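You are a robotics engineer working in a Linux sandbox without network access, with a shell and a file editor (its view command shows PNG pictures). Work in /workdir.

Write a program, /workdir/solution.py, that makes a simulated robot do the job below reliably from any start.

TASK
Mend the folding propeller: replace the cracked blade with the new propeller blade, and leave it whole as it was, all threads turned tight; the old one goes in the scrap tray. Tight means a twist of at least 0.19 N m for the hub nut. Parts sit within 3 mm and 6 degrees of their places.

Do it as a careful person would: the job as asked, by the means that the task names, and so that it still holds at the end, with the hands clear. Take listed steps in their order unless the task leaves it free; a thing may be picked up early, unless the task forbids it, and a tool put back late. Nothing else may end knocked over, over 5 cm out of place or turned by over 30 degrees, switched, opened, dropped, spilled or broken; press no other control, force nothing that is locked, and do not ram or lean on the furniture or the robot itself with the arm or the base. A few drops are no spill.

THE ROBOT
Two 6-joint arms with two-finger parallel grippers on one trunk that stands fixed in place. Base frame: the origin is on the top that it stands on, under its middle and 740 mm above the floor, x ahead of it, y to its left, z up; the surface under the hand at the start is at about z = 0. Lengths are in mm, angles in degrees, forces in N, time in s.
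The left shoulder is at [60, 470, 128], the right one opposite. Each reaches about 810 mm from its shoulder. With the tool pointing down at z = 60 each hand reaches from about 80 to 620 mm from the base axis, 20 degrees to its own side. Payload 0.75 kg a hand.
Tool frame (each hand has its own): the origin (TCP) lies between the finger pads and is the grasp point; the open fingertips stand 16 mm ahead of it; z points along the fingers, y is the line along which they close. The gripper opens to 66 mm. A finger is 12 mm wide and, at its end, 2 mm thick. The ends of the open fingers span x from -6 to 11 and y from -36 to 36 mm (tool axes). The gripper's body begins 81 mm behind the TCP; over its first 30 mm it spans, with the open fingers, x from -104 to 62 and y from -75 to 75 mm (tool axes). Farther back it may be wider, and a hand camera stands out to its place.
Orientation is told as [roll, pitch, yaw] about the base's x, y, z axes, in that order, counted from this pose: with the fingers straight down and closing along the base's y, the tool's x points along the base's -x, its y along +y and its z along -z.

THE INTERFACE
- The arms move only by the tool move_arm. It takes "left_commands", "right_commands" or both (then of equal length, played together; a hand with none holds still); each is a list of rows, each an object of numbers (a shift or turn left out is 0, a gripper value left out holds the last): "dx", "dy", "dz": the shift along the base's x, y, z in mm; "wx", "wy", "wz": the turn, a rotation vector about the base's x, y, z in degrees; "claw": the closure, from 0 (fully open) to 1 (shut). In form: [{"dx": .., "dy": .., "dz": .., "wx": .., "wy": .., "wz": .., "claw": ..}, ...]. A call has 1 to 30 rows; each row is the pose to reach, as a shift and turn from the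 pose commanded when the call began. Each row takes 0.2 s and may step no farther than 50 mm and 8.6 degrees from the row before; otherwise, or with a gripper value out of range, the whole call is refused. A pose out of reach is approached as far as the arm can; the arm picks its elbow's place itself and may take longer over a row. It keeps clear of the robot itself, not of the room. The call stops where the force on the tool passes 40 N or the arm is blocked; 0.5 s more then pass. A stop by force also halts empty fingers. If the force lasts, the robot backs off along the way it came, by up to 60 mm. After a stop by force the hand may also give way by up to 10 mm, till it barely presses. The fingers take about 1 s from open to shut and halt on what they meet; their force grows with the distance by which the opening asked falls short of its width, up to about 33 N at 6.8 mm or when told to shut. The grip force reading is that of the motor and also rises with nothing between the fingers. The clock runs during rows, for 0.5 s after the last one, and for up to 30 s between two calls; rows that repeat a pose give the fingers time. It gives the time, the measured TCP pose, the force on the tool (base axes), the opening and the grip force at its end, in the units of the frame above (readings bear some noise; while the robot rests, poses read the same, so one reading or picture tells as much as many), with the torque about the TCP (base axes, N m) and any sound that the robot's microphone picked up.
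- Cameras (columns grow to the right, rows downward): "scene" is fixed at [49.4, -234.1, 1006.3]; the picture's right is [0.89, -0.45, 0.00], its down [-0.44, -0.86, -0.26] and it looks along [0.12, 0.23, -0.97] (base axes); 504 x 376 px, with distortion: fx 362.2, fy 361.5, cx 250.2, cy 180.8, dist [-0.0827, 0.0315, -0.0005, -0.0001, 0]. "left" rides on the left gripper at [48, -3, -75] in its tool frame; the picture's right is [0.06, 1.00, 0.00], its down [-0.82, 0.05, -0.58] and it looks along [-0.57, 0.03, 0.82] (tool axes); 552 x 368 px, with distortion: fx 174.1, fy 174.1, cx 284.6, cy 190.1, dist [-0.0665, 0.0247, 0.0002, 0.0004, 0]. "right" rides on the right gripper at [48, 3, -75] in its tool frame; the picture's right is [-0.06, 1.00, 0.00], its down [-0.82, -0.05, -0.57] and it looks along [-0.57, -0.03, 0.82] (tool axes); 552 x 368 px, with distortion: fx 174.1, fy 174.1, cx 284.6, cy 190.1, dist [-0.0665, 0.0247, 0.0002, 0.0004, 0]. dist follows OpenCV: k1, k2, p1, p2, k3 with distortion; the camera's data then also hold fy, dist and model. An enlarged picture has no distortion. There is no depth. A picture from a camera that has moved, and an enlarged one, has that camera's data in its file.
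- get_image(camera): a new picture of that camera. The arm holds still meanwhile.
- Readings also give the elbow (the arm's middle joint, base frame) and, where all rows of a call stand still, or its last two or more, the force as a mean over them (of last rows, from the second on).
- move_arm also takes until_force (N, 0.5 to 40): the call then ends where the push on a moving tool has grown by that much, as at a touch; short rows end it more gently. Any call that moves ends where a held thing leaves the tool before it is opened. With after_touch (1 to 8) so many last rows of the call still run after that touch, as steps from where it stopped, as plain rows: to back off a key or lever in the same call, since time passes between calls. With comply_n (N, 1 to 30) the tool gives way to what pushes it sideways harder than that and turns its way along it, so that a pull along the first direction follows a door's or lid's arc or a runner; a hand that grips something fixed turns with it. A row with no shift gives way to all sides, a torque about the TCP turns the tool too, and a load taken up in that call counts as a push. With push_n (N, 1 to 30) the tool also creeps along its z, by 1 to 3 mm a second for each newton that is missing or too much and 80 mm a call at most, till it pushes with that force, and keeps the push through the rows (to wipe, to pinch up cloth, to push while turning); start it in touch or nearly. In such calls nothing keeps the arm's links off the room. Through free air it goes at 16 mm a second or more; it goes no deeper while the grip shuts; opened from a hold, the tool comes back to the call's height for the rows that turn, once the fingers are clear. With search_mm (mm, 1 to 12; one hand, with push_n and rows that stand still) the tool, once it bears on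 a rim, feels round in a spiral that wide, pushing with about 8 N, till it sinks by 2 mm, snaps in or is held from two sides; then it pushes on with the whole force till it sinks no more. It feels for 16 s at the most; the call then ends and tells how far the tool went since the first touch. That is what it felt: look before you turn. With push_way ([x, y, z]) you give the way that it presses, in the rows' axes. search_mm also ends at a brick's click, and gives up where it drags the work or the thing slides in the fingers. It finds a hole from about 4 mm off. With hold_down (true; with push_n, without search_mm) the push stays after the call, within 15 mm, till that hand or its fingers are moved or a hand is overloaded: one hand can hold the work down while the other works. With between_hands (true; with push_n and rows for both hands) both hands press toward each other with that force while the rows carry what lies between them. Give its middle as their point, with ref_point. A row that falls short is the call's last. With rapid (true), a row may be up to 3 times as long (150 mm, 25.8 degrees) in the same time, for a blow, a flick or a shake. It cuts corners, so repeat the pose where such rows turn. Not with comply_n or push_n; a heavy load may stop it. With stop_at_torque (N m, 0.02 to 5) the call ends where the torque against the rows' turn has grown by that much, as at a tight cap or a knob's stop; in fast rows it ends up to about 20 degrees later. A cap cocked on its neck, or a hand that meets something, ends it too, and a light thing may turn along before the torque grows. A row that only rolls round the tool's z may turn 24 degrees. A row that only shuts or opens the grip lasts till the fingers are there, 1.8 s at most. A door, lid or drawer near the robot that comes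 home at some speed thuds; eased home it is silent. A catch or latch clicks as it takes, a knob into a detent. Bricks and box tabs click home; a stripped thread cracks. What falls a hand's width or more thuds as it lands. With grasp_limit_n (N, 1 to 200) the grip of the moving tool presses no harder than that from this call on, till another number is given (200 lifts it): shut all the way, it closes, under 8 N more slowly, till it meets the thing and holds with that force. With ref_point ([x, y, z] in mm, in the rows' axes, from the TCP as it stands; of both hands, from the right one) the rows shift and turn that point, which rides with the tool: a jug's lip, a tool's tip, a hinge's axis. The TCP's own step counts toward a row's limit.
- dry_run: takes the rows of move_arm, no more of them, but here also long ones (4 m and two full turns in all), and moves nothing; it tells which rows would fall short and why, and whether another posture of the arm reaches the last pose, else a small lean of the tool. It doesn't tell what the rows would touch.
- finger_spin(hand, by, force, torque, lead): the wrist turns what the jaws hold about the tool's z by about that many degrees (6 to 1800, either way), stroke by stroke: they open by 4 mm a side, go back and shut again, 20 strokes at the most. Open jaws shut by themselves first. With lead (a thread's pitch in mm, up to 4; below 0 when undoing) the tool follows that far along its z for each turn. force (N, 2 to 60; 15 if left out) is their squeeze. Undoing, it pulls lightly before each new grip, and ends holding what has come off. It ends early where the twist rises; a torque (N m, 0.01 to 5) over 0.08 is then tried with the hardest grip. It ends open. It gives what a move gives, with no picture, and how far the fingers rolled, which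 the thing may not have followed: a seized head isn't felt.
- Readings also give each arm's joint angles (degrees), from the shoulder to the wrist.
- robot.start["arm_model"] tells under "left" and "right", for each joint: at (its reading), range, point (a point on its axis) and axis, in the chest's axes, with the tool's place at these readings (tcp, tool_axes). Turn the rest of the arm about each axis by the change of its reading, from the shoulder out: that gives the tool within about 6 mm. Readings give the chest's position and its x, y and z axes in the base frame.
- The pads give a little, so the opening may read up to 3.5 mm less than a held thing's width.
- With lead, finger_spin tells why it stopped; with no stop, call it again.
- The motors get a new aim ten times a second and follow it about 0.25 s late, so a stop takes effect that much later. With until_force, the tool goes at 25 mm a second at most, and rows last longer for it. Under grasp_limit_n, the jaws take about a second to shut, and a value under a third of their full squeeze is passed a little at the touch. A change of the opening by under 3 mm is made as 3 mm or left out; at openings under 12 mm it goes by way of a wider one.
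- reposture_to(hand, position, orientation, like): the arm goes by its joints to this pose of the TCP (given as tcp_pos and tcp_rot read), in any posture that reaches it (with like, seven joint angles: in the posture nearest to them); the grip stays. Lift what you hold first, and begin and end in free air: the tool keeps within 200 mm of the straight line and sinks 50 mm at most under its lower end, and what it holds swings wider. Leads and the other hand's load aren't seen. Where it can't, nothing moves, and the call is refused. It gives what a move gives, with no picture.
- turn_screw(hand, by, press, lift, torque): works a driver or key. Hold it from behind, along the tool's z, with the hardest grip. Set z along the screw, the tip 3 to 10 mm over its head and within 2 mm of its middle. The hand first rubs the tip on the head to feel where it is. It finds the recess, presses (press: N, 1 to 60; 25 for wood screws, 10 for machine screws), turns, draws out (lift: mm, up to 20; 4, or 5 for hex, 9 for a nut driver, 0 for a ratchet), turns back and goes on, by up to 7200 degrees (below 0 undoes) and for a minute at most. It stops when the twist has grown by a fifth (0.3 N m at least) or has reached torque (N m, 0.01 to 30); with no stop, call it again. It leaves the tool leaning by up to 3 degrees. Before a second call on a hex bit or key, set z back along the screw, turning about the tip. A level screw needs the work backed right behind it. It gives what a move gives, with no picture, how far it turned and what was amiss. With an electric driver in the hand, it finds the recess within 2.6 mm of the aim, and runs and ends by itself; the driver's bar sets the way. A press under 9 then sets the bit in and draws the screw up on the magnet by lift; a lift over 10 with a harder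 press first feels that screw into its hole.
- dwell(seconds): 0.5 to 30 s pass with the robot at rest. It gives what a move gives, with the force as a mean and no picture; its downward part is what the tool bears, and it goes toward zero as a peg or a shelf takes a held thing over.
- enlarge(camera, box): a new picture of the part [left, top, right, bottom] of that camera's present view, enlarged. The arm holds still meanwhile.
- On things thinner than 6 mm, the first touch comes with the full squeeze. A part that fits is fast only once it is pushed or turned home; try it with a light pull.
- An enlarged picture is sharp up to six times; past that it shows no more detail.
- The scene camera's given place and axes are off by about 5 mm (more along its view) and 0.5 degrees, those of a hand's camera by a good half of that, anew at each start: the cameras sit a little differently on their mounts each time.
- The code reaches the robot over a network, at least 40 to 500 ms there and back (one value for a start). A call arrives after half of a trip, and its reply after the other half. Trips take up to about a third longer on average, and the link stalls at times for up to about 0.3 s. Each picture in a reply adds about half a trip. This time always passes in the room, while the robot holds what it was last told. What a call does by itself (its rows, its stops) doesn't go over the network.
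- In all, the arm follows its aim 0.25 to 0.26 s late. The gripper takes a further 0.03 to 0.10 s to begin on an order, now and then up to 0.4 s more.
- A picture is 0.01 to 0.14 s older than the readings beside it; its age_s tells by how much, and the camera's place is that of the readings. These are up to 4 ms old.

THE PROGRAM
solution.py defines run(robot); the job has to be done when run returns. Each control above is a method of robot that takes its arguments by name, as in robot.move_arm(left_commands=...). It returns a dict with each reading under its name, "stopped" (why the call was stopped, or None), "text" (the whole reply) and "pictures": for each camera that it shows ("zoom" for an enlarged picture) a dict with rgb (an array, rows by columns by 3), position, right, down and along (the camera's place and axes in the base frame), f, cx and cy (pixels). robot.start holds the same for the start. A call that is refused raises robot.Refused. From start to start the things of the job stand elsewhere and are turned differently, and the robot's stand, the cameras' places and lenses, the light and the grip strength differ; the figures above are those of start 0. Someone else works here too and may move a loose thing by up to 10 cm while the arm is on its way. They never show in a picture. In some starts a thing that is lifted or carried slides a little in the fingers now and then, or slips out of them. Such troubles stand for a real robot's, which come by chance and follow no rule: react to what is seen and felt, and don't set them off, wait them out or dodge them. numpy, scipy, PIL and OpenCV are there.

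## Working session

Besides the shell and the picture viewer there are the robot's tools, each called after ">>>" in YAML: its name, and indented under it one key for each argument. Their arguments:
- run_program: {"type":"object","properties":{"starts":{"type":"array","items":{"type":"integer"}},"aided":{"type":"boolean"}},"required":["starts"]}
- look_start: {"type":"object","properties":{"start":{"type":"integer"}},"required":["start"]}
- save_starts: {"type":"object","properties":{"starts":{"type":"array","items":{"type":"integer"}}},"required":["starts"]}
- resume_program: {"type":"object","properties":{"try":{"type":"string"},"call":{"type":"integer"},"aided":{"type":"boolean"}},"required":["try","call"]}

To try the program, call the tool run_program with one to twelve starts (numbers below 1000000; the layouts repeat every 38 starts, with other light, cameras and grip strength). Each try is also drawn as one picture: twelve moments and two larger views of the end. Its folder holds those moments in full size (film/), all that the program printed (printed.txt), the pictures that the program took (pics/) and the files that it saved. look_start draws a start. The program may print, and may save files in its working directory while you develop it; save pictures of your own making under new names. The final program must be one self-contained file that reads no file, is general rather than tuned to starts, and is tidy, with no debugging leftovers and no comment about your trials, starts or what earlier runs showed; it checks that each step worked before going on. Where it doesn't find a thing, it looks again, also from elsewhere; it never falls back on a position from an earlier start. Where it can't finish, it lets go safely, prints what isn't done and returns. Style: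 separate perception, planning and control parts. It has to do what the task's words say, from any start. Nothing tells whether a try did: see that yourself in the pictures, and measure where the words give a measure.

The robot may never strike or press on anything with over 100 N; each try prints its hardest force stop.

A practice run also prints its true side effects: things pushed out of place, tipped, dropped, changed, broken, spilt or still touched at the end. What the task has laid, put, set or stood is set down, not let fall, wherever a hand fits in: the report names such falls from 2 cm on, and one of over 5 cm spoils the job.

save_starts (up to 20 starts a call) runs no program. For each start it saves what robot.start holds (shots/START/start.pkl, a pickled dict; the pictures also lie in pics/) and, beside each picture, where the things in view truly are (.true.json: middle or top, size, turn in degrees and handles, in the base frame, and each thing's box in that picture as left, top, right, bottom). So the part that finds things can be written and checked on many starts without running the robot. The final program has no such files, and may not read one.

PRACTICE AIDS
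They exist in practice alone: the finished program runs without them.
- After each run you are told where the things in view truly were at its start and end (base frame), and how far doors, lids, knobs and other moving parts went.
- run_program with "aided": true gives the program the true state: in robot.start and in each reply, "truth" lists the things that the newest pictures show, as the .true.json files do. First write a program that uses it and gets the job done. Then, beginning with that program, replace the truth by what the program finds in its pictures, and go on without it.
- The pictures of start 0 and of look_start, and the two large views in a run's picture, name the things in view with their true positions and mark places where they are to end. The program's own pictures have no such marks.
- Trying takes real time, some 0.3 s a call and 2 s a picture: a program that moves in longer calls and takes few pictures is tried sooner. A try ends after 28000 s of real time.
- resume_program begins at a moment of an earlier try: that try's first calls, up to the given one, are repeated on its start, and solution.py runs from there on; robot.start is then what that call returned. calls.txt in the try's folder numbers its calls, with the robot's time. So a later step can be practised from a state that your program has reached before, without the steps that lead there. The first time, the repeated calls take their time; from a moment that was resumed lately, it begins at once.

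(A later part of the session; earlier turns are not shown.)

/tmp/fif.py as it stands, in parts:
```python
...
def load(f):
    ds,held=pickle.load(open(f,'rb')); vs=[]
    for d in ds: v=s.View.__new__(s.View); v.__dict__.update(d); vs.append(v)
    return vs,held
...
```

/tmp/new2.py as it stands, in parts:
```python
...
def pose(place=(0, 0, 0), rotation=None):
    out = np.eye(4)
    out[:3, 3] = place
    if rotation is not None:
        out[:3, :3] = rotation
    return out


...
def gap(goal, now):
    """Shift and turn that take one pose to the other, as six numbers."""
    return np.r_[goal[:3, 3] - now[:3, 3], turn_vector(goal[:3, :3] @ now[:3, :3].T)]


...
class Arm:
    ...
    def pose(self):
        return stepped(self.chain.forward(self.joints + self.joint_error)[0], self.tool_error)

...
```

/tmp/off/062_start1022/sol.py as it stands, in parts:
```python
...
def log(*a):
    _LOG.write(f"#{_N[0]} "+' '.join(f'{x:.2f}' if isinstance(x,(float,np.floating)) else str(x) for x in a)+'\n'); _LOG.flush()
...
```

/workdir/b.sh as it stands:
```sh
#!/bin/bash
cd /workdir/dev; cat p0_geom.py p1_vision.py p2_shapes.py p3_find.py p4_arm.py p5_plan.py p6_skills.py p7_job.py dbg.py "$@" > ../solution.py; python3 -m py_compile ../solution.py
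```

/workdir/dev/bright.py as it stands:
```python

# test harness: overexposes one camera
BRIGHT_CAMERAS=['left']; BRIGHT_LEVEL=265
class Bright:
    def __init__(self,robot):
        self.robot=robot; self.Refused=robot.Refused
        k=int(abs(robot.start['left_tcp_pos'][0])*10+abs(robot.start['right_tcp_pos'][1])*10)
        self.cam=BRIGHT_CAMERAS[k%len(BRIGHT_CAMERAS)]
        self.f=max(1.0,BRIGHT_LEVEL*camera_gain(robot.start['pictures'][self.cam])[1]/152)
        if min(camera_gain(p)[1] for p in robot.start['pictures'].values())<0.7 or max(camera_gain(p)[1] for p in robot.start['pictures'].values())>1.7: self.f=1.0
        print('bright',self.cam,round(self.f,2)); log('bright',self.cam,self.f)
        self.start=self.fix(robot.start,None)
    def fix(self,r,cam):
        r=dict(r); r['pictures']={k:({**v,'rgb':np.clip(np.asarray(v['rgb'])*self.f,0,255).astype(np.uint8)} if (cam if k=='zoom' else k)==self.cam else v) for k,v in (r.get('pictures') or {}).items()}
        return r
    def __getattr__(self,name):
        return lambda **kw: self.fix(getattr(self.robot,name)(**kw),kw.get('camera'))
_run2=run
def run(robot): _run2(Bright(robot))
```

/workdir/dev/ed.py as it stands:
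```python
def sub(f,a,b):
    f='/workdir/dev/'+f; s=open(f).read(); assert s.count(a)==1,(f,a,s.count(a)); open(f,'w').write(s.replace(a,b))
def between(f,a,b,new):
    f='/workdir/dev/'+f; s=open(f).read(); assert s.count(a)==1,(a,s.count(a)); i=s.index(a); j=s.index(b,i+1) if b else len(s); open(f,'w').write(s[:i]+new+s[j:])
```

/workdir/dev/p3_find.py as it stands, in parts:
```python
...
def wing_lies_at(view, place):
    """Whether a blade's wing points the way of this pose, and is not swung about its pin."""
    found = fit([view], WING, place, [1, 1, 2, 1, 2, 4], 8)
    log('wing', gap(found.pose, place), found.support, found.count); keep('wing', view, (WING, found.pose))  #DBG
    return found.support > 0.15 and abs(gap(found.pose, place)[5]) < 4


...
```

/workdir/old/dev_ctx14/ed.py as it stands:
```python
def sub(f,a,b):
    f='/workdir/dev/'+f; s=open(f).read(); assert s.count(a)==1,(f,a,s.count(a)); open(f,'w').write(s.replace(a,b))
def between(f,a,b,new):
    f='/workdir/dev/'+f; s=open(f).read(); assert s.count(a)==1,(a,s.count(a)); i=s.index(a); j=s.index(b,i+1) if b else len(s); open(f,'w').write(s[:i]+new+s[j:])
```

```bash
cd /workdir; cat dev/p4*.py
```

```text
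# ============================================================================
# Control: the arms
# ============================================================================

JOINT_PLAY = np.array([0.17, 1.1, 0.5, 0.17, 0.3, 0.27])
JOINT_SAG = np.array([0.0, -1.1, -0.4, 0.0, 0.0, 0.0])
JOINT_ERROR = np.array([1.0, 1.5, 1.5, 3.0, 3.0, 3.0])
STRAIGHT_ELBOW, BENT_ELBOW, EASY_BENDS = 13.0, 50.0, (10.0, 80.0, 0.0, 90.0)
FULL_OPENING, BEARING_FORCE = 66.0, 14.0
ROW_KEYS = ("dx", "dy", "dz", "wx", "wy", "wz")
ROW_SHIFT, ROW_TURN, ROW_COUNT = 49.0, 8.5, 30


class Trouble(Exception):
    """A step did not work."""


class Chain:
    """An arm's kinematics, from the robot's own description."""

    def __init__(self, model, chest):
        self.used = [k for k, axis in enumerate(model["axis"]) if norm(axis) > 0.5]
        self.at = np.array(model["at"])[self.used]
        self.low, self.high = np.array(model["range"], float)[self.used].T
        self.low[2] = STRAIGHT_ELBOW
        self.points = np.array(model["point"])[self.used] + chest
        self.axes = unit(np.array(model["axis"])[self.used])
        axes = Rotation.from_matrix(np.array(model["tool_axes"]).T).as_matrix()
        self.tool = pose(np.array(model["tcp"]) + chest, axes)
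        self.shoulder = self.points[1]

    def forward(self, joints):
        """The tool's pose and its change for one degree of each joint."""
        link, points, axes = np.eye(4), [], []
        for point, axis, rotation in zip(self.points, self.axes, turn(self.axes * (joints - self.at)[:, None])):
            points.append(carry(link, point))
            axes.append(link[:3, :3] @ axis)
            link = link @ pose(point - rotation @ point, rotation)
        tool, axes = link @ self.tool, np.array(axes)
        return tool, np.vstack([np.radians(np.cross(axes, tool[:3, 3] - points).T), axes.T])

    def solve(self, goal, joints):
        """The joint angles for a pose, from a nearby posture; None where it is out of reach."""
        for _ in range(40):
            joints = np.clip(joints, self.low, self.high)
            tool, slopes = self.forward(joints)
            miss = gap(goal, tool)
            if norm(miss) < 0.003:
                return joints
            step = np.linalg.solve(slopes.T @ slopes + 1e-4 * np.eye(6), slopes.T @ miss)
            joints = joints + step / max(1.0, np.abs(step).max() / 15)
        return None

    def reach(self, goal):
        """The joint angles for a pose, wherever the arm is now; None where it is out of reach."""
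        swing = wrap(bearing(goal[:3, 3] - self.shoulder) - bearing(self.tool[:3, 3] - self.shoulder))
        twist = wrap(yaw_of(goal) - yaw_of(self.tool) - swing)
        return self.solve(goal, wrap(np.r_[self.at[0] + swing * self.axes[0, 2], EASY_BENDS,
                                           self.at[5] + twist * self.axes[5, 2]]))


class Link:
    """The robot and its newest readings."""

    def __init__(self, robot):
        self.robot, self.readings = robot, robot.start
        self.gains = {camera: camera_gain(picture) for camera, picture in robot.start["pictures"].items()}

    def call(self, name, **arguments):
        try:
            reply = getattr(self.robot, name)(**arguments)
        except self.robot.Refused as refusal:
            raise Trouble(f"{name} was refused: {refusal}") from refusal
        if "left_tcp_pos" in reply:
            self.readings = reply
        return reply

    def look(self, camera):
        return View(self.call("get_image", camera=camera)["pictures"][camera], self.gains[camera])

    def look_closer(self, camera, wide, points):
        """An enlarged view of the part of a wide view that holds these points."""
        spots = wide.pixels(np.asarray(points, float))
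        low, high = spots.min(0), spots.max(0)
        half = wide.size / 2 * np.clip(((high - low) / wide.size).max(), 1 / 6, 0.9)
        middle = np.clip((low + high) / 2, half, wide.size - half)
        box = [int(v) for v in (*(middle - half), *(middle + half))]
        view = View(self.call("enlarge", camera=camera, box=box)["pictures"]["zoom"], self.gains[camera])
        view.camera = wide.camera
        return view


class Arm:
    """Moves one hand by its true pose, allowing for the joints' play and for the errors of their readings."""

    def __init__(self, link, side):
        self.link, self.side = link, side
        self.sign = 1 if side == "left" else -1
        self.chain = Chain(link.readings["arm_model"][side], np.array(link.readings["chest position"]))
        self.sag, self.joint_error, self.tool_error = JOINT_SAG, np.zeros(6), np.zeros(6)
        self.aim, self.mount, self.balked = None, None, []

    def reading(self, name):
        return self.link.readings[f"{self.side}_{name}"]

    @property
    def read_pose(self):
        rotation = Rotation.from_euler("xyz", self.reading("tcp_rot"), degrees=True).as_matrix()
        return pose(self.reading("tcp_pos"), rotation @ FINGERS_DOWN)

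    @property
    def joints(self):
        rough = np.array(self.reading("joint angles"))[self.chain.used]
        fine = self.chain.solve(self.read_pose, rough)
        return rough if fine is None else fine

    @property
    def pose(self):
        return stepped(self.chain.forward(self.joints + self.joint_error)[0], self.tool_error)

    @property
    def opening(self):
        return self.reading("gripper_width")

    def bears(self):
        """Whether the tool presses down on something, harder than the joints' friction accounts for."""
        return self.reading("force")[2] > BEARING_FORCE

    def has_balked_at(self, tool):
        """Whether this arm has been kept back near this pose before, as from the robot's own body."""
        return any(norm(gap(tool, other)[:2]) < 40 and norm(gap(tool, other)[3:]) < 30 for other in self.balked)

    def set_true_pose(self, true):
        """Adopts a measured pose of the tool, and puts the readings' error down to the joints."""
        joints = self.joints
        tool, slopes = self.chain.forward(joints)
        scale = np.array([2.0, 2.0, 2.0, 0.3, 0.3, 0.3])
        slopes = slopes / scale[:, None]
        self.joint_error = np.linalg.solve(slopes.T @ slopes + np.diag(JOINT_ERROR ** -2.0),
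                                           slopes.T @ (gap(true, tool) / scale))
        self.tool_error = gap(true, self.chain.forward(joints + self.joint_error)[0])

    def joints_along(self, poses):
        """The joint readings at which the tool is truly at these poses."""
        joints, path = self.joints + self.joint_error, []
        for goal in poses:
            joints = self.chain.solve(stepped(goal, -self.tool_error), joints)
            if joints is None:
                raise Trouble(f"the {self.side} hand cannot reach {np.round(goal[:3, 3])}")
            path.append(joints - self.joint_error)
        return path

    def anchor(self):
        """Commands outright the aim that keeps the hand where it is, so that the aim is known from here on.

        An arm that is stretched nearly straight is bent first, since it could not be steered from there."""
        joints, posture = self.joints + self.sag, np.array(self.reading("joint angles"))
        if joints[2] < STRAIGHT_ELBOW + 6:
            joints = joints + (BENT_ELBOW - joints[2]) * np.array([0, -0.56, 1, 0, -0.44, 0])
        self.aim, posture[self.chain.used] = self.chain.forward(joints)[0], joints
        angles = Rotation.from_matrix(self.aim[:3, :3] @ FINGERS_DOWN).as_euler("xyz", degrees=True)
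        try:
            self.link.call("reposture_to", hand=self.side, position=self.aim[:3, 3].tolist(),
                           orientation=angles.tolist(), like=posture.tolist())
        except Trouble:
            self.aim = self.slack_aim()

    def row(self, aim, opening=None):
        row = dict(zip(ROW_KEYS, map(float, gap(aim, self.aim))))
        return row if opening is None else {**row, "claw": float(1 - min(opening / FULL_OPENING, 1))}

    def send(self, aims, openings=None, **options):
        """Commands these poses, and these openings of the jaws, one a row."""
        rows = [self.row(*step) for step in zip(aims, openings or [None] * len(aims))]
        reply = self.link.call("move_arm", **{f"{self.side}_commands": rows}, **options)
        if "robot's body" in reply["text"]:
            self.balked.append(self.pose)
        if reply["stopped"] or "out of reach" in reply["text"]:
            self.anchor()
            raise Trouble(f"the {self.side} arm did not get there: {reply['stopped'] or 'out of reach'}")
        self.aim = aims[-1]

    def play(self, path, free=True):
        """Follows a path of joint readings. Each joint's aim leads it by its play, in the way it has to go.

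        A free move, one that touches nothing, also shows how far the joints sag under their aims."""
        start = previous = self.joints
        aimed = self.chain.solve(self.aim, start)
        lead, aims = np.zeros(6) if aimed is None else aimed - start - self.sag, []
        for joints in path:
            limit = np.maximum(JOINT_PLAY, np.abs(lead) * (lead * (joints - previous) >= 0))
            lead = np.clip(lead + (joints - previous) * JOINT_PLAY / 0.04, -limit, limit)
            aims.append(self.chain.forward(joints + self.sag + lead)[0])
            previous = joints
        aims = line_through([self.aim, *aims], ROW_SHIFT, ROW_TURN)[1:]
        for piece in np.array_split(aims, int(np.ceil(len(aims) / ROW_COUNT))):
            self.send(piece)
        if free:
            now = self.joints
            lead = lead + previous - now
            slid = (np.abs(now - start) > 0.25) & (np.abs(previous - start) > 0.1) & (lead * (now - start) > 0)
            limit = JOINT_PLAY * np.where(slid, 1.15, 2.0)
            sag = self.sag + lead - np.clip(lead, -limit, limit)
            if np.abs(sag - JOINT_SAG).max() > 3:
                self.anchor()
                raise Trouble(f"the {self.side} arm is held back")
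            self.sag = sag

    def move(self, *goals, pace=25.0, free=True):
        """Goes through the poses in straight lines, at pace mm a row, and eases into the last one."""
        poses = line_through([self.pose, *goals], pace, min(6.0, pace / 2))
        poses.insert(-1, stepped(poses[-1], gap(poses[-2], poses[-1]) / 4))
        self.play(self.joints_along(poses[1:]), free)

    def settle(self, goal, within=0.6, point=(0, 0, 16), angle=0.6, tries=6):
        """Nudges the joints till a point of the tool is where the goal has it. Tells whether it got there."""
        point = pose(point)
        allowed = np.array([within, within, 1.5 * within, angle, angle, angle])
        for attempt in range(tries + 1):
            now = self.pose
            miss = gap(goal @ point, now @ point) / allowed
            if max(norm(miss[:2]), abs(miss[2]), norm(miss[3:5]), abs(miss[5])) < 1:
                return True
            if attempt == tries or (self.bears() and miss[2] < 0.5):
                return False
            joints = self.joints
            slopes = self.chain.forward(joints + self.joint_error)[1]
            slopes[:3] += np.radians(np.cross(slopes[3:].T, now[:3, :3] @ point[:3, 3]).T)
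            self.play([joints + fewest_joints(slopes / allowed[:, None], miss)])

    def touch_down(self, goal, beyond=4.0):
        """Sinks from just above a pose till the tool bears on something. Gives the pose that it then aims for."""
        for height in np.arange(12, -beyond - 1, -2.0):
            pressing = shifted(goal, height * Z)
            self.move(pressing, pace=2, free=False)
            st(self, f'press {height}')  #DBG
            if self.bears():
                break
        return pressing

    def slack_aim(self, goal=None):
        """The aim that lies in the middle of the joints' play, with the tool at the goal or where it is."""
        joints = self.joints if goal is None else self.joints_along([goal])[0]
        return self.chain.forward(joints + self.sag)[0]

    def open_to(self, opening):
        self.send([self.aim], [opening])

    def shut(self, force=200):
        self.send([self.aim] * 2, [0.0] * 2, grasp_limit_n=force)

    def look(self):
        view = self.link.look(self.side)
        if self.mount is None:
            self.mount = inverse(self.read_pose) @ view.camera
        view.camera = self.pose @ self.mount
        return view

    def hide_fingers(self, view):
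        for edge in finger_edges(max(self.opening, 0.0)):
            spots = view.pixels(carry(view.camera @ inverse(self.mount), edge))
            far = [spots[k] + 900 * unit(spots[k] - spots[j]) for k, j in ((0, 1), (-1, -2))]
            view.hide(np.vstack([spots, far]), margin=1 + view.focal[0] / 300)

    def fit_fingers(self):
        """Where the fingers seem to be in the hand's own view, which tells how the camera sits on the hand."""
        wide, edges = self.look(), finger_edges(self.opening)
        views = [wide, self.link.look_closer(self.side, wide, carry(self.pose, np.vstack(edges)))]
        views, shape = [view.within(self.pose) for view in views], [Contour(e, "dark", "light", 0.7) for e in edges]
        fits = [fit(views, shape, pose(), [4, 4, 4, 0.3, 0.3, 0.3], 8, start=pose((0, y, z)))
                for y, z in ((0, 0), *product((-4, 4), (-6, 6)))]
        found = max(fits, key=lambda found: found.support); log('mount', gap(found.pose, pose()), found.support, found.count); keep('mount', views[1], (shape, found.pose))  #DBG
        return max(fits, key=lambda found: found.support)


def fewest_joints(slopes, miss):
    """A joint step that takes most of the miss away and stirs as few joints as it can: each may stick or jump."""
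    scatter = np.sum((slopes * np.array([0.07, 0.15, 0.13, 0.07, 0.09, 0.09])) ** 2, 0)
    best_cost, best = np.inf, None
    for choice in range(1, 64):
        used = [k for k in range(6) if choice >> k & 1]
        step = np.zeros(6)
        step[used] = np.linalg.lstsq(slopes[:, used], miss, rcond=None)[0]
        cost = norm(slopes @ step - miss) ** 2 + 0.5 * scatter[used].sum() + 0.02 * norm(step) ** 2
        if cost < best_cost:
            best_cost, best = cost, step
    return best
```

```bash
cd /workdir; python3 - <<'E'
import re,numpy as np
Y=[];S=[]
for l in open('/tmp/ws.txt'):
    if ' B ' in l or '1026' in l: continue
    v=eval(l[l.index('['):l.index(']')+1])
    if v[6]>0.05: Y.append(v[5]); S.append(v[6])
Y=np.array(Y); print(len(Y),np.sort(abs(Y))[-12:],np.sort(S)[:10])
E
grep -E 'wing|TROUBLE|on stand|=====' runs/064_start319/log.txt runs/064_start320/log.txt | cut -c1-200
python3 - <<'E'
import pickle,glob,os,collections
# true yaw of the new blade just before it goes down, normal cameras
c=collections.Counter()
for d in sorted(glob.glob('/workdir/runs/0[4-6]*_start*')):
    if not os.path.exists(d+'/rec.pkl'): continue
    L=open(d+'/log.txt').read().split('\n')
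    if any('bright' in l and float(l.split()[-1])>1.01 for l in L[:3]): continue
    R=None; step=''
    for l in L:
        if '=====' in l: step=l
        if 'fit the new blade' in step and ' slid ' in l:
            R=R or pickle.load(open(d+'/rec.pkl','rb')); n=int(l.split()[0][1:])
            T=[t for t in R[n][2].get('truth') or [] if t['name']=='propeller blade' and 'centre' in t]
            if T:
                t=max(T,key=lambda t:abs(abs(t['yaw'])-90)+t['tilt']); c[abs(abs(t['yaw'])-90)]+=1
print(sorted(c.items()))
E
```

```text
126 [0.3 0.3 0.3 0.3 0.3 0.4 0.4 0.4 0.4 0.5 0.5 0.6] [0.4 0.4 0.4 0.4 0.5 0.6 0.6 0.6 0.6 0.7]
runs/064_start319/log.txt:#0 ===== look the propeller over 0.00
runs/064_start319/log.txt:#24 ===== take the spinner off 42.40
runs/064_start319/log.txt:#58 ===== take the hub nut off 97.80
runs/064_start319/log.txt:#129 ===== take the clamp bar off 257.00
runs/064_start319/log.txt:#161 ===== put the cracked blade in the scrap tray 308.40
runs/064_start319/log.txt:#178 TROUBLE the right arm did not get there: stopped in row 12 (right hand): the held thing left the tool; the commanded pose is now the measured one 342.70
runs/064_start319/log.txt:#243 ===== fit the new blade 462.60
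runs/064_start319/log.txt:#295 wing [-0.34 -2.21 -2.04  0.58 -0.37  4.79] 0.30 48
runs/064_start319/log.txt:#295 TROUBLE the new blade is not on its seat 544.80
runs/064_start319/log.txt:#306 wing [ 0.15 -0.33 -0.17  0.01 -1.49  4.76] 1.00 84
runs/064_start319/log.txt:#383 wing [-0.29 -2.09 -0.74  0.2  -0.82  4.94] 0.38 60
runs/064_start319/log.txt:#383 TROUBLE the new blade is not on its seat 711.10
runs/064_start319/log.txt:#394 wing [ 0.11 -0.57  0.36 -0.27 -1.34  5.07] 1.00 86
runs/064_start319/log.txt:#499 wing [-0.41 -1.4  -1.4   0.46 -0.48  0.92] 0.30 48
runs/064_start319/log.txt:#499 ===== keep the good blade in its place 879.20
runs/064_start319/log.txt:#505 wing [ 0.47  0.21 -0.44 -0.88  0.59  0.06] 0.98 155
runs/064_start319/log.txt:#505 on stand [ 0.21 -0.03  3.45 -1.2   0.72 -0.09]
runs/064_start319/log.txt:#505 ===== fit the clamp bar 894.60
runs/064_start319/log.txt:#572 ===== start the hub nut 981.80
runs/064_start319/log.txt:#638 ===== turn the hub nut tight 1070.30
runs/064_start319/log.txt:#705 ===== press the spinner on 1204.50
runs/064_start319/log.txt:#771 ===== end 1287.00
runs/064_start320/log.txt:#0 ===== look the propeller over 0.00
runs/064_start320/log.txt:#24 ===== take the spinner off 32.90
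runs/064_start320/log.txt:#54 ===== take the hub nut off 70.30
runs/064_start320/log.txt:#117 ===== take the clamp bar off 189.30
runs/064_start320/log.txt:#147 ===== put the cracked blade in the scrap tray 227.70
runs/064_start320/log.txt:#182 ===== fit the new blade 279.30
runs/064_start320/log.txt:#236 wing [-0.01 -0.89 -0.52  0.1  -0.25  0.23] 0.10 16
runs/064_start320/log.txt:#236 TROUBLE the new blade is not on its seat 344.20
runs/064_start320/log.txt:#247 wing [ 0.22 -0.38 -0.08  0.03 -0.15 -0.19] 0.97 75
runs/064_start320/log.txt:#247 on stand [-0.25 -0.1  -0.73  0.02  1.    0.25]
runs/064_start320/log.txt:#247 ===== keep the good blade in its place 363.50
runs/064_start320/log.txt:#252 wing [ 0.33 -0.05  0.25 -0.65  0.44 -0.01] 0.97 153
runs/064_start320/log.txt:#252 on stand [ 0.19 -0.97  5.26 -1.73  1.13 -0.1 ]
runs/064_start320/log.txt:#252 ===== fit the clamp bar 367.60
runs/064_start320/log.txt:#314 ===== start the hub nut 423.70
runs/064_start320/log.txt:#356 ===== turn the hub nut tight 465.60
runs/064_start320/log.txt:#429 ===== press the spinner on 580.00
runs/064_start320/log.txt:#492 ===== end 637.50
[(0.0, 129), (1.0, 10), (2.0, 3), (21.0, 1), (28.0, 1), (32.0, 1), (34.0, 1)]
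```

```bash
cd /workdir/dev; python3 - <<'E'
from ed import sub
sub('p3_find.py','''    """Whether a blade's wing points the way of this pose, and is not swung about its pin."""''','''    """Whether a blade's wing points the way of this pose. Swung a little, it would ride on the edge of its support."""''')
sub('p3_find.py','abs(gap(found.pose, place)[5]) < 4\n','abs(gap(found.pose, place)[5]) < 1.4\n')
E
grep -n -A5 'def wing_lies_at' p3_find.py; cd ..; ./b.sh bright.py
```

```text
106:def wing_lies_at(view, place):
107-    """Whether a blade's wing points the way of this pose. Swung a little, it would ride on the edge of its support."""
108-    found = fit([view], WING, place, [1, 1, 2, 1, 2, 4], 8)
109-    log('wing', gap(found.pose, place), found.support, found.count); keep('wing', view, (WING, found.pose))  #DBG
110-    return found.support > 0.15 and abs(gap(found.pose, place)[5]) < 1.4
111-
```

>>> run_program:
  starts: [310,319,1026,321]
  aided: true

```text
start 310: the program ran to its end; ended at 799 s after 458 calls; force stops 0; side effects: none; picture: runs/065_start310/film.png
truly, at the start (base frame, mm): propeller blade middle [254.0, 351.0, 28.0], turned 16.0 degrees; propeller blade middle [165.0, 203.0, 49.0], turned 90.0 degrees; clamp bar middle [165.0, 100.0, 57.0], turned -90.0 degrees; spinner middle [165.0, 100.0, 85.0], turned -90.0 degrees; cracked blade middle [165.0, -3.0, 49.0], turned -90.0 degrees; scrap tray top [254.0, -230.0, 4.0], turned -79.0 degrees; field case middle [520.0, -330.0, 38.0], turned -90.0 degrees; scrap tray middle [254.0, -230.0, 14.0], turned -79.0 degrees; blade rest middle [252.0, 350.0, 12.0], turned -74.0 degrees; parts bin middle [500.0, 440.0, 30.0], turned -90.0 degrees; leaflet middle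 [505.0, 80.0, 133.0], turned -87.0 degrees
truly, at the end (base frame, mm): propeller blade middle [165.0, -3.0, 49.0], turned -90.0 degrees; propeller blade middle [165.0, 203.0, 49.0], turned 90.0 degrees; clamp bar middle [166.0, 100.0, 57.0], turned -90.0 degrees; spinner middle [165.0, 100.0, 85.0], turned -90.0 degrees; cracked blade middle [253.0, -225.0, 8.0], turned -170.0 degrees; scrap tray top [254.0, -230.0, 4.0], turned -79.0 degrees; blade rest middle [252.0, 350.0, 12.0], turned -74.0 degrees; parts bin middle [500.0, 440.0, 30.0], turned -90.0 degrees; parts bin middle [500.0, 610.0, 30.0], turned -90.0 degrees; field case middle [520.0, -330.0, 38.0], turned -90.0 degrees; scrap tray middle [254.0, -230.0, 14.0], turned -79.0 degrees
bright left 1.99
The propeller is mended.

start 319: the program ran to its end; ended at 918 s after 552 calls; force stops 0; side effects: none; picture: runs/065_start319/film.png
truly, at the start (base frame, mm): propeller blade middle [193.0, 238.0, 28.0], turned 4.0 degrees; propeller blade middle [215.0, 103.0, 49.0], turned 90.0 degrees; clamp bar middle [215.0, 0.0, 57.0], turned -90.0 degrees; spinner middle [215.0, 0.0, 85.0], turned -90.0 degrees; cracked blade middle [215.0, -103.0, 49.0], turned -90.0 degrees; scrap tray top [262.0, -284.0, 4.0], turned -104.0 degrees; scrap tray middle [262.0, -284.0, 14.0], turned -104.0 degrees; blade rest middle [192.0, 238.0, 12.0], turned -86.0 degrees; leaflet middle [573.0, 5.0, 133.0], turned -98.0 degrees; parts bin middle [550.0, 340.0, 30.0], turned -90.0 degrees; copper link middle [-20.0, -200.0, 8.0], turned -90.0 degrees; field case middle [570.0, -430.0, 38.0], turned -90.0 degrees
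truly, at the end (base frame, mm): propeller blade middle [215.0, -103.0, 49.0], turned -90.0 degrees; propeller blade middle [215.0, 103.0, 49.0], turned 90.0 degrees; clamp bar middle [215.0, -1.0, 57.0], turned -91.0 degrees; spinner middle [215.0, 0.0, 85.0], turned -90.0 degrees; cracked blade middle [266.0, -280.0, 8.0], turned -14.0 degrees; scrap tray top [262.0, -284.0, 4.0], turned -104.0 degrees; scrap tray middle [262.0, -284.0, 14.0], turned -104.0 degrees; parts bin middle [550.0, 510.0, 30.0], turned -90.0 degrees; field case middle [570.0, -430.0, 38.0], turned -90.0 degrees; parts bin middle [550.0, 340.0, 30.0], turned -90.0 degrees; blade rest middle [192.0, 238.0, 12.0], turned -86.0 degrees
bright left 1.73
Could not take the clamp bar off: the right arm did not get there: stopped in row 14 (right hand): the held thing left the tool; the commanded pose is now the measured one.
Could not fit the new blade: the new blade is not on its seat.
The propeller is mended.

start 1026: the program ran to its end; ended at 376 s after 260 calls; force stops 0; side effects: blade is still touched; picture: runs/065_start1026/film.png
truly, at the start (base frame, mm): propeller blade middle [175.0, 293.0, 28.0], turned 37.0 degrees; propeller blade middle [215.0, 53.0, 49.0], turned 90.0 degrees; clamp bar middle [215.0, -50.0, 57.0], turned -90.0 degrees; spinner middle [215.0, -50.0, 85.0], turned -90.0 degrees; cracked blade middle [215.0, -153.0, 49.0], turned -90.0 degrees; scrap tray top [170.0, -275.0, 4.0], turned -95.0 degrees; scrap tray middle [170.0, -275.0, 14.0], turned -95.0 degrees; leaflet middle [545.0, -91.0, 133.0], turned -92.0 degrees; blade rest middle [173.0, 292.0, 12.0], turned -53.0 degrees; parts bin middle [550.0, 290.0, 30.0],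 turned -90.0 degrees; copper link middle [-20.0, -250.0, 8.0], turned -90.0 degrees
truly, at the end (base frame, mm): propeller blade middle [214.0, -148.0, 98.0], turned -91.0 degrees; propeller blade middle [215.0, 53.0, 49.0], turned 90.0 degrees; clamp bar middle [362.0, -167.0, 5.0], turned -90.0 degrees; hub nut middle [128.0, -152.0, 8.0], turned -108.0 degrees; spinner middle [303.0, -111.0, 23.0], turned -90.0 degrees; cracked blade middle [168.0, -275.0, 8.0], turned 174.0 degrees; scrap tray top [170.0, -275.0, 4.0], turned -95.0 degrees; scrap tray middle [170.0, -275.0, 14.0], turned -95.0 degrees; copper link middle [-20.0, -250.0, 8.0], turned -90.0 degrees; leaflet middle [545.0, -91.0, 133.0], turned -92.0 degrees; field case middle [570.0, -480.0, 38.0], turned -90.0 degrees; blade rest middle [173.0, 292.0, 12.0], turned -53.0 degrees
cannot reach [213. -82. 135.].
While backing away: the left hand cannot reach [213. -82. 132.].
Could not let go: the left hand cannot reach [213. -82. 135.].
While backing away: the left hand cannot reach [213. -82. 132.].
Could not let go: the left hand cannot reach [213. -82. 135.].
While backing away: the left hand cannot reach [214. -82. 132.].
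Could not let go: the left hand cannot reach [214. -82. 135.].
While backing away: the left hand cannot reach [214. -82. 132.].
Could not let go: the left hand cannot reach [214. -82. 135.].
While backing away: the left hand cannot reach [214. -82. 132.].
Could not let go: the left hand cannot reach [214. -82. 135.].
While backing away: the left hand cannot reach [214. -82. 132.].
Could not let go: the left hand cannot reach [214. -82. 135.].
While backing away: the left hand cannot reach [214. -82. 132.].
Could not let go: the left hand cannot reach [214. -82. 135.].
While backing away: the left hand cannot reach [214. -82. 132.].
Could not let go: the left hand cannot reach [214. -83. 135.].
While backing away: the left hand cannot reach [214. -83. 132.].
Could not clear the hands: the left hand cannot reach [214. -83. 135.].
While backing away: the left hand cannot reach [214. -83. 132.].
Could not clear the hands: the left hand cannot reach [214. -83. 135.].
While backing away: the left hand cannot reach [214. -83. 132.].
Could not clear the hands: the left hand cannot reach [214. -83. 135.].
While backing away: the left hand cannot reach [214. -83. 132.].
Could not clear the hands: the left hand cannot reach [214. -83. 135.].
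While backing away: the left hand cannot reach [214. -83. 132.].
Could not clear the hands: the left hand cannot reach [214. -83. 135.].
While backing away: the left hand cannot reach [214. -83. 132.].
Could not clear the hands: the left hand cannot reach [214. -83. 135.].
While backing away: the left hand cannot reach [215. -83. 128.].
Could not clear the hands: the left hand cannot reach [215. -83. 135.].
While backing away: the left hand cannot reach [215. -83. 128.].
Could not clear the hands: the left hand cannot reach [215. -83. 135.].
While backing away: the left hand cannot reach [215. -83. 128.].
Could not clear the hands: the left hand cannot reach [215. -83. 135.].
While backing away: the left hand cannot reach [215. -83. 128.].
Not done: fit the new blade; keep the good blade in its place; fit the clamp bar; start the hub nut; turn the hub nut tight; press the spinner on.

start 321: the program ran to its end; ended at 803 s after 477 calls; force stops 0; side effects: none; picture: runs/065_start321/film.png
truly, at the start (base frame, mm): propeller blade middle [243.0, 364.0, 28.0], turned 37.0 degrees; propeller blade middle [215.0, 153.0, 49.0], turned 90.0 degrees; clamp bar middle [215.0, 50.0, 57.0], turned -90.0 degrees; spinner middle [215.0, 50.0, 85.0], turned -90.0 degrees; cracked blade middle [215.0, -53.0, 49.0], turned -90.0 degrees; scrap tray top [203.0, -288.0, 4.0], turned -123.0 degrees; leaflet middle [560.0, 15.0, 133.0], turned -97.0 degrees; blade rest middle [241.0, 363.0, 12.0], turned -53.0 degrees; scrap tray middle [203.0, -288.0, 14.0], turned -123.0 degrees; parts bin middle [550.0, 390.0, 30.0], turned -90.0 degrees; field case middle [570.0, -380.0, 38.0], turned -90.0 degrees; copper link middle [-20.0, -150.0, 8.0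], turned -90.0 degrees
truly, at the end (base frame, mm): propeller blade middle [215.0, -53.0, 49.0], turned -90.0 degrees; propeller blade middle [215.0, 153.0, 49.0], turned 90.0 degrees; clamp bar middle [215.0, 49.0, 57.0], turned -90.0 degrees; spinner middle [215.0, 50.0, 85.0], turned -90.0 degrees; cracked blade middle [205.0, -288.0, 8.0], turned -33.0 degrees; scrap tray top [203.0, -288.0, 4.0], turned -123.0 degrees; blade rest middle [241.0, 363.0, 12.0], turned -53.0 degrees; scrap tray middle [203.0, -288.0, 14.0], turned -123.0 degrees; field case middle [570.0, -380.0, 38.0], turned -90.0 degrees; parts bin middle [550.0, 390.0, 30.0], turned -90.0 degrees; parts bin middle [550.0, 560.0, 30.0], turned -90.0 degrees
bright left 1.55
The propeller is mended.
```

```bash
cd /workdir; sed -n '/fit the new blade/,$p' runs/065_start1026/log.txt | grep -v -E 'truth|   fit' | head -50 | cut -c1-220; python3 - <<'E'
import pickle
R=pickle.load(open('runs/065_start1026/rec.pkl','rb'))
for n,(name,kw,r) in enumerate(R):
    if n>175 and n<222 and 'left_tcp_pos' in r and name not in('get_image','enlarge'): print(n,name,r['left_tcp_pos'],r['left_tcp_rot'],r['left_joint angles'],r['left_gripper_width'])
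print(R[0][2]['arm_model']['left']['range'])
E
```

```text
#184 ===== fit the new blade 279.60
#186 find new blade [0.96, 0.95, 0.93, 0.93, 0.51, 0.49]
#189 find new blade [0.92, 0.91, 0.81, 0.8, 0.48, 0.41]
#189 grip new blade left [18.52  0.   17.85  0.   -8.    0.  ] [119.42 258.66  13.91   0.54  -1.22  36.53] 22.44
#192 find new blade [0.88, 0.85, 0.79, 0.78, 0.46, 0.42]
#196 close new blade [121.2  256.55  21.05  -0.13   4.79  35.3 ] [-0.61 -0.01  0.52 -3.42  3.98 -2.1 ] 0.78 289 [0.05 0.05 0.2  0.4  0.32 0.09]
#200 shut on new blade left [139.57 268.41  37.14  -0.14  -3.31  36.2 ] F [0.7, -0.4, 0.4] T [-0.28, -0.04, -0.02] w 18.80 g 33.30 t 310.60
#203 load new blade [23.61 -0.86 14.06 -0.71  3.2  -2.36] [ 0.89 -0.86 -0.73 -0.81 -4.89 -3.16] 0.63 187 [0.03 0.03 0.11 0.29 0.61 0.25]
#206 load new blade [22.71 -0.82 15.37 -0.99 -2.67 -2.29] [-0.9   0.04  1.31 -0.53 -5.85  0.07] 0.48 145 [0.09 0.06 0.2  0.56 0.97 0.95]
#206 bearing [-6.32  6.74 -1.18 -1.23 -0.13 -0.09] 0.91 524 [0.04 0.15 0.11 0.23 0.08 0.05]
#206 TROUBLE the left hand cannot reach [213. -83. 103.] 319.20
#208 parking new blade [150.   120.     0.     0.     0.   -87.71] [364.78  82.24] 28.70
#208 TROUBLE the left hand cannot reach [212. -80. 135.] 321.50
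#210 parking new blade [150.   120.     0.     0.     0.   -87.71] [364.78  82.24] 28.70
#210 TROUBLE the left hand cannot reach [212. -81. 135.] 323.70
#212 parking new blade [150.   120.     0.     0.     0.   -87.71] [364.78  82.24] 28.70
#212 TROUBLE the left hand cannot reach [212. -81. 135.] 325.90
#214 parking new blade [150.   120.     0.     0.     0.   -87.71] [364.78  82.24] 28.70
#214 TROUBLE the left hand cannot reach [213. -81. 135.] 328.10
#216 parking new blade [150.   120.     0.     0.     0.   -87.71] [364.78  82.24] 28.70
#216 TROUBLE the left hand cannot reach [213. -81. 135.] 330.40
#218 parking new blade [150.   120.     0.     0.     0.   -87.71] [364.78  82.24] 28.70
#218 TROUBLE the left hand cannot reach [213. -81. 135.] 332.70
#220 parking new blade [150.   120.     0.     0.     0.   -87.71] [364.78  82.24] 28.70
#220 TROUBLE the left hand cannot reach [213. -81. 135.] 334.90
#222 parking new blade [150.   120.     0.     0.     0.   -87.71] [364.78  82.24] 28.70
#222 TROUBLE the left hand cannot reach [213. -82. 135.] 337.20
#224 parking new blade [ 90.   160.     0.     0.     0.   -87.71] [304.79 122.25] 9.18
#224 TROUBLE the left hand cannot reach [213. -82. 135.] 339.40
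#226 parking new blade [ 90.   160.     0.     0.     0.   -87.71] [304.79 122.25] 9.18
#226 TROUBLE the left hand cannot reach [213. -82. 135.] 341.60
#228 parking new blade [ 90.   160.     0.     0.     0.   -87.71] [304.79 122.25] 9.18
#228 TROUBLE the left hand cannot reach [213. -82. 135.] 343.90
#230 parking new blade [ 90.   160.     0.     0.     0.   -87.71] [304.79 122.25] 9.18
#230 TROUBLE the left hand cannot reach [214. -82. 135.] 346.10
#232 parking new blade [ 90.   160.     0.     0.     0.   -87.71] [304.79 122.25] 9.18
#232 TROUBLE the left hand cannot reach [214. -82. 135.] 348.30
#234 parking new blade [ 90.   160.     0.     0.     0.   -87.71] [304.79 122.25] 9.18
#234 TROUBLE the left hand cannot reach [214. -82. 135.] 350.60
#236 parking new blade [ 90.   160.     0.     0.     0.   -87.71] [304.79 122.25] 9.18
#236 TROUBLE the left hand cannot reach [214. -82. 135.] 352.80
#238 parking new blade [ 90.   160.     0.     0.     0.   -87.71] [304.79 122.25] 9.18
#238 TROUBLE the left hand cannot reach [214. -82. 135.] 355.00
#240 parking new blade [ 90.   160.     0.     0.     0.   -87.71] [304.79 122.25] 9.18
#240 TROUBLE the left hand cannot reach [214. -83. 135.] 357.20
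#242 TROUBLE the left hand cannot reach [214. -83. 135.] 359.40
#244 TROUBLE the left hand cannot reach [214. -83. 135.] 361.20
#246 TROUBLE the left hand cannot reach [214. -83. 135.] 363.10
#248 TROUBLE the left hand cannot reach [214. -83. 135.] 365.00
#250 TROUBLE the left hand cannot reach [214. -83. 135.] 366.80
176 move_arm [329.2, 477.2, 273.6] [2.3, 2.5, -3.3] [0.3, -14.9, 0.0, 97.3, -2.5, 100.1, -3.4] 66.0
177 move_arm [329.2, 477.2, 273.6] [2.3, 2.5, -3.3] [0.3, -14.9, 0.0, 97.3, -2.5, 100.1, -3.4] 66.0
178 move_arm [329.2, 477.2, 273.6] [2.3, 2.5, -3.3] [0.3, -14.9, 0.0, 97.3, -2.5, 100.1, -3.4] 66.0
179 move_arm [329.2, 477.2, 273.6] [2.3, 2.5, -3.3] [0.3, -14.9, 0.0, 97.3, -2.5, 100.1, -3.4] 66.0
180 move_arm [329.2, 477.2, 273.6] [2.3, 2.5, -3.3] [0.3, -14.9, 0.0, 97.3, -2.5, 100.1, -3.4] 66.0
181 move_arm [329.2, 477.2, 273.6] [2.3, 2.5, -3.3] [0.3, -14.9, 0.0, 97.3, -2.5, 100.1, -3.4] 66.0
182 move_arm [329.2, 477.2, 273.6] [2.3, 2.5, -3.3] [0.3, -14.9, 0.0, 97.3, -2.5, 100.1, -3.4] 66.0
183 move_arm [329.2, 477.2, 273.6] [2.3, 2.5, -3.3] [0.3, -14.9, 0.0, 97.3, -2.5, 100.1, -3.4] 66.0
185 move_arm [329.2, 477.2, 273.6] [2.3, 2.5, -3.3] [0.3, -14.9, 0.0, 97.3, -2.5, 100.1, -3.4] 66.0
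187 move_arm [329.2, 477.2, 273.6] [2.3, 2.5, -3.3] [0.3, -14.9, 0.0, 97.3, -2.5, 100.1, -3.4] 66.0
188 move_arm [149.4, 287.3, 158.6] [0.8, 2.4, -94.2] [65.8, -27.1, 0.0, 129.4, -1.9, 79.4, -28.1] 66.0
190 move_arm [149.1, 287.6, 157.8] [0.8, 2.5, -94.3] [65.8, -27.0, 0.0, 129.5, -1.9, 79.4, -28.1] 66.0
191 move_arm [139.5, 270.4, 100.4] [2.3, -11.6, 31.6] [77.7, -17.7, 0.0, 134.7, -10.8, 69.5, 113.8] 66.0
193 move_arm [139.1, 270.8, 99.5] [2.3, -11.9, 31.6] [78.0, -17.6, 0.0, 134.8, -11.0, 69.4, 114.3] 38.0
194 move_arm [140.8, 269.4, 71.3] [2.2, -11.0, 32.5] [76.9, -14.3, 0.0, 137.9, -10.8, 62.5, 115.1] 38.0
197 move_arm [142.7, 270.2, 50.4] [2.1, -5.3, 30.6] [71.8, -13.0, 0.0, 141.0, -5.7, 55.3, 105.8] 38.0
198 move_arm [142.7, 270.2, 38.8] [2.0, -5.4, 30.6] [71.9, -11.3, 0.0, 142.2, -6.1, 52.3, 106.5] 38.0
199 move_arm [143.6, 270.3, 38.6] [1.9, -5.3, 30.5] [71.7, -11.3, 0.0, 142.2, -6.0, 52.2, 106.0] 38.0
200 move_arm [144.0, 270.3, 38.8] [1.8, -5.4, 31.1] [71.6, -11.3, 0.0, 142.2, -6.1, 52.2, 106.6] 18.8
201 move_arm [145.3, 270.3, 60.9] [1.2, -5.4, 31.1] [71.4, -15.0, 0.0, 140.3, -5.9, 57.1, 105.8] 18.8
204 move_arm [220.8, -81.3, 109.2] [0.5, -0.4, -95.7] [73.9, 53.6, 0.0, 26.7, -0.3, 99.2, -21.9] 19.1
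207 reposture_to [221.0, -82.0, 106.8] [0.5, -0.5, -95.7] [73.9, 53.5, 0.0, 27.3, -0.4, 98.6, -21.9] 18.8
208 reposture_to [221.0, -82.0, 106.6] [0.5, -0.5, -95.7] [73.9, 53.5, 0.0, 27.3, -0.3, 98.6, -21.9] 18.8
209 reposture_to [221.2, -82.7, 105.1] [0.6, -0.6, -95.7] [73.8, 53.5, 0.0, 27.7, -0.3, 98.1, -21.9] 18.8
210 reposture_to [221.2, -82.6, 105.0] [0.6, -0.5, -95.7] [73.8, 53.5, 0.0, 27.7, -0.3, 98.1, -21.9] 18.8
211 reposture_to [221.4, -83.2, 104.7] [0.6, -0.7, -95.7] [73.8, 53.5, 0.0, 27.7, -0.3, 98.0, -21.9] 18.8
212 reposture_to [221.4, -83.2, 104.6] [0.6, -0.7, -95.7] [73.8, 53.6, 0.0, 27.7, -0.3, 98.0, -21.9] 18.8
213 reposture_to [221.6, -82.9, 104.2] [0.6, -0.7, -95.7] [73.8, 53.6, 0.0, 27.6, -0.3, 98.0, -21.9] 18.8
214 reposture_to [221.7, -82.9, 104.2] [0.6, -0.7, -95.7] [73.8, 53.6, 0.0, 27.6, -0.3, 98.0, -21.9] 18.8
215 reposture_to [221.7, -83.0, 104.1] [0.6, -0.7, -95.7] [73.8, 53.7, 0.0, 27.5, -0.3, 98.0, -21.9] 18.8
216 reposture_to [221.8, -83.0, 104.0] [0.6, -0.7, -95.7] [73.8, 53.7, 0.0, 27.5, -0.3, 98.0, -21.9] 18.8
217 reposture_to [221.9, -83.1, 103.8] [0.6, -0.7, -95.6] [73.8, 53.6, 0.0, 27.6, -0.3, 97.9, -21.9] 18.8
218 reposture_to [221.9, -83.1, 103.7] [0.6, -0.7, -95.6] [73.8, 53.7, 0.0, 27.6, -0.3, 97.9, -21.9] 18.8
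219 reposture_to [221.8, -83.4, 103.6] [0.6, -0.7, -95.6] [73.8, 53.7, 0.0, 27.5, -0.3, 98.0, -21.9] 18.8
220 reposture_to [221.8, -83.4, 103.6] [0.6, -0.7, -95.6] [73.8, 53.7, 0.0, 27.5, -0.3, 98.0, -21.9] 18.8
221 reposture_to [221.9, -83.5, 103.5] [0.6, -0.7, -95.6] [73.8, 53.8, 0.0, 27.4, -0.3, 98.0, -21.9] 18.8
[[-175.0, 175.0], [-104.0, 70.0], [0.0, 0.0], [2.0, 178.0], [-175.0, 175.0], [-105.0, 126.0], [-175.0, 175.0]]
```

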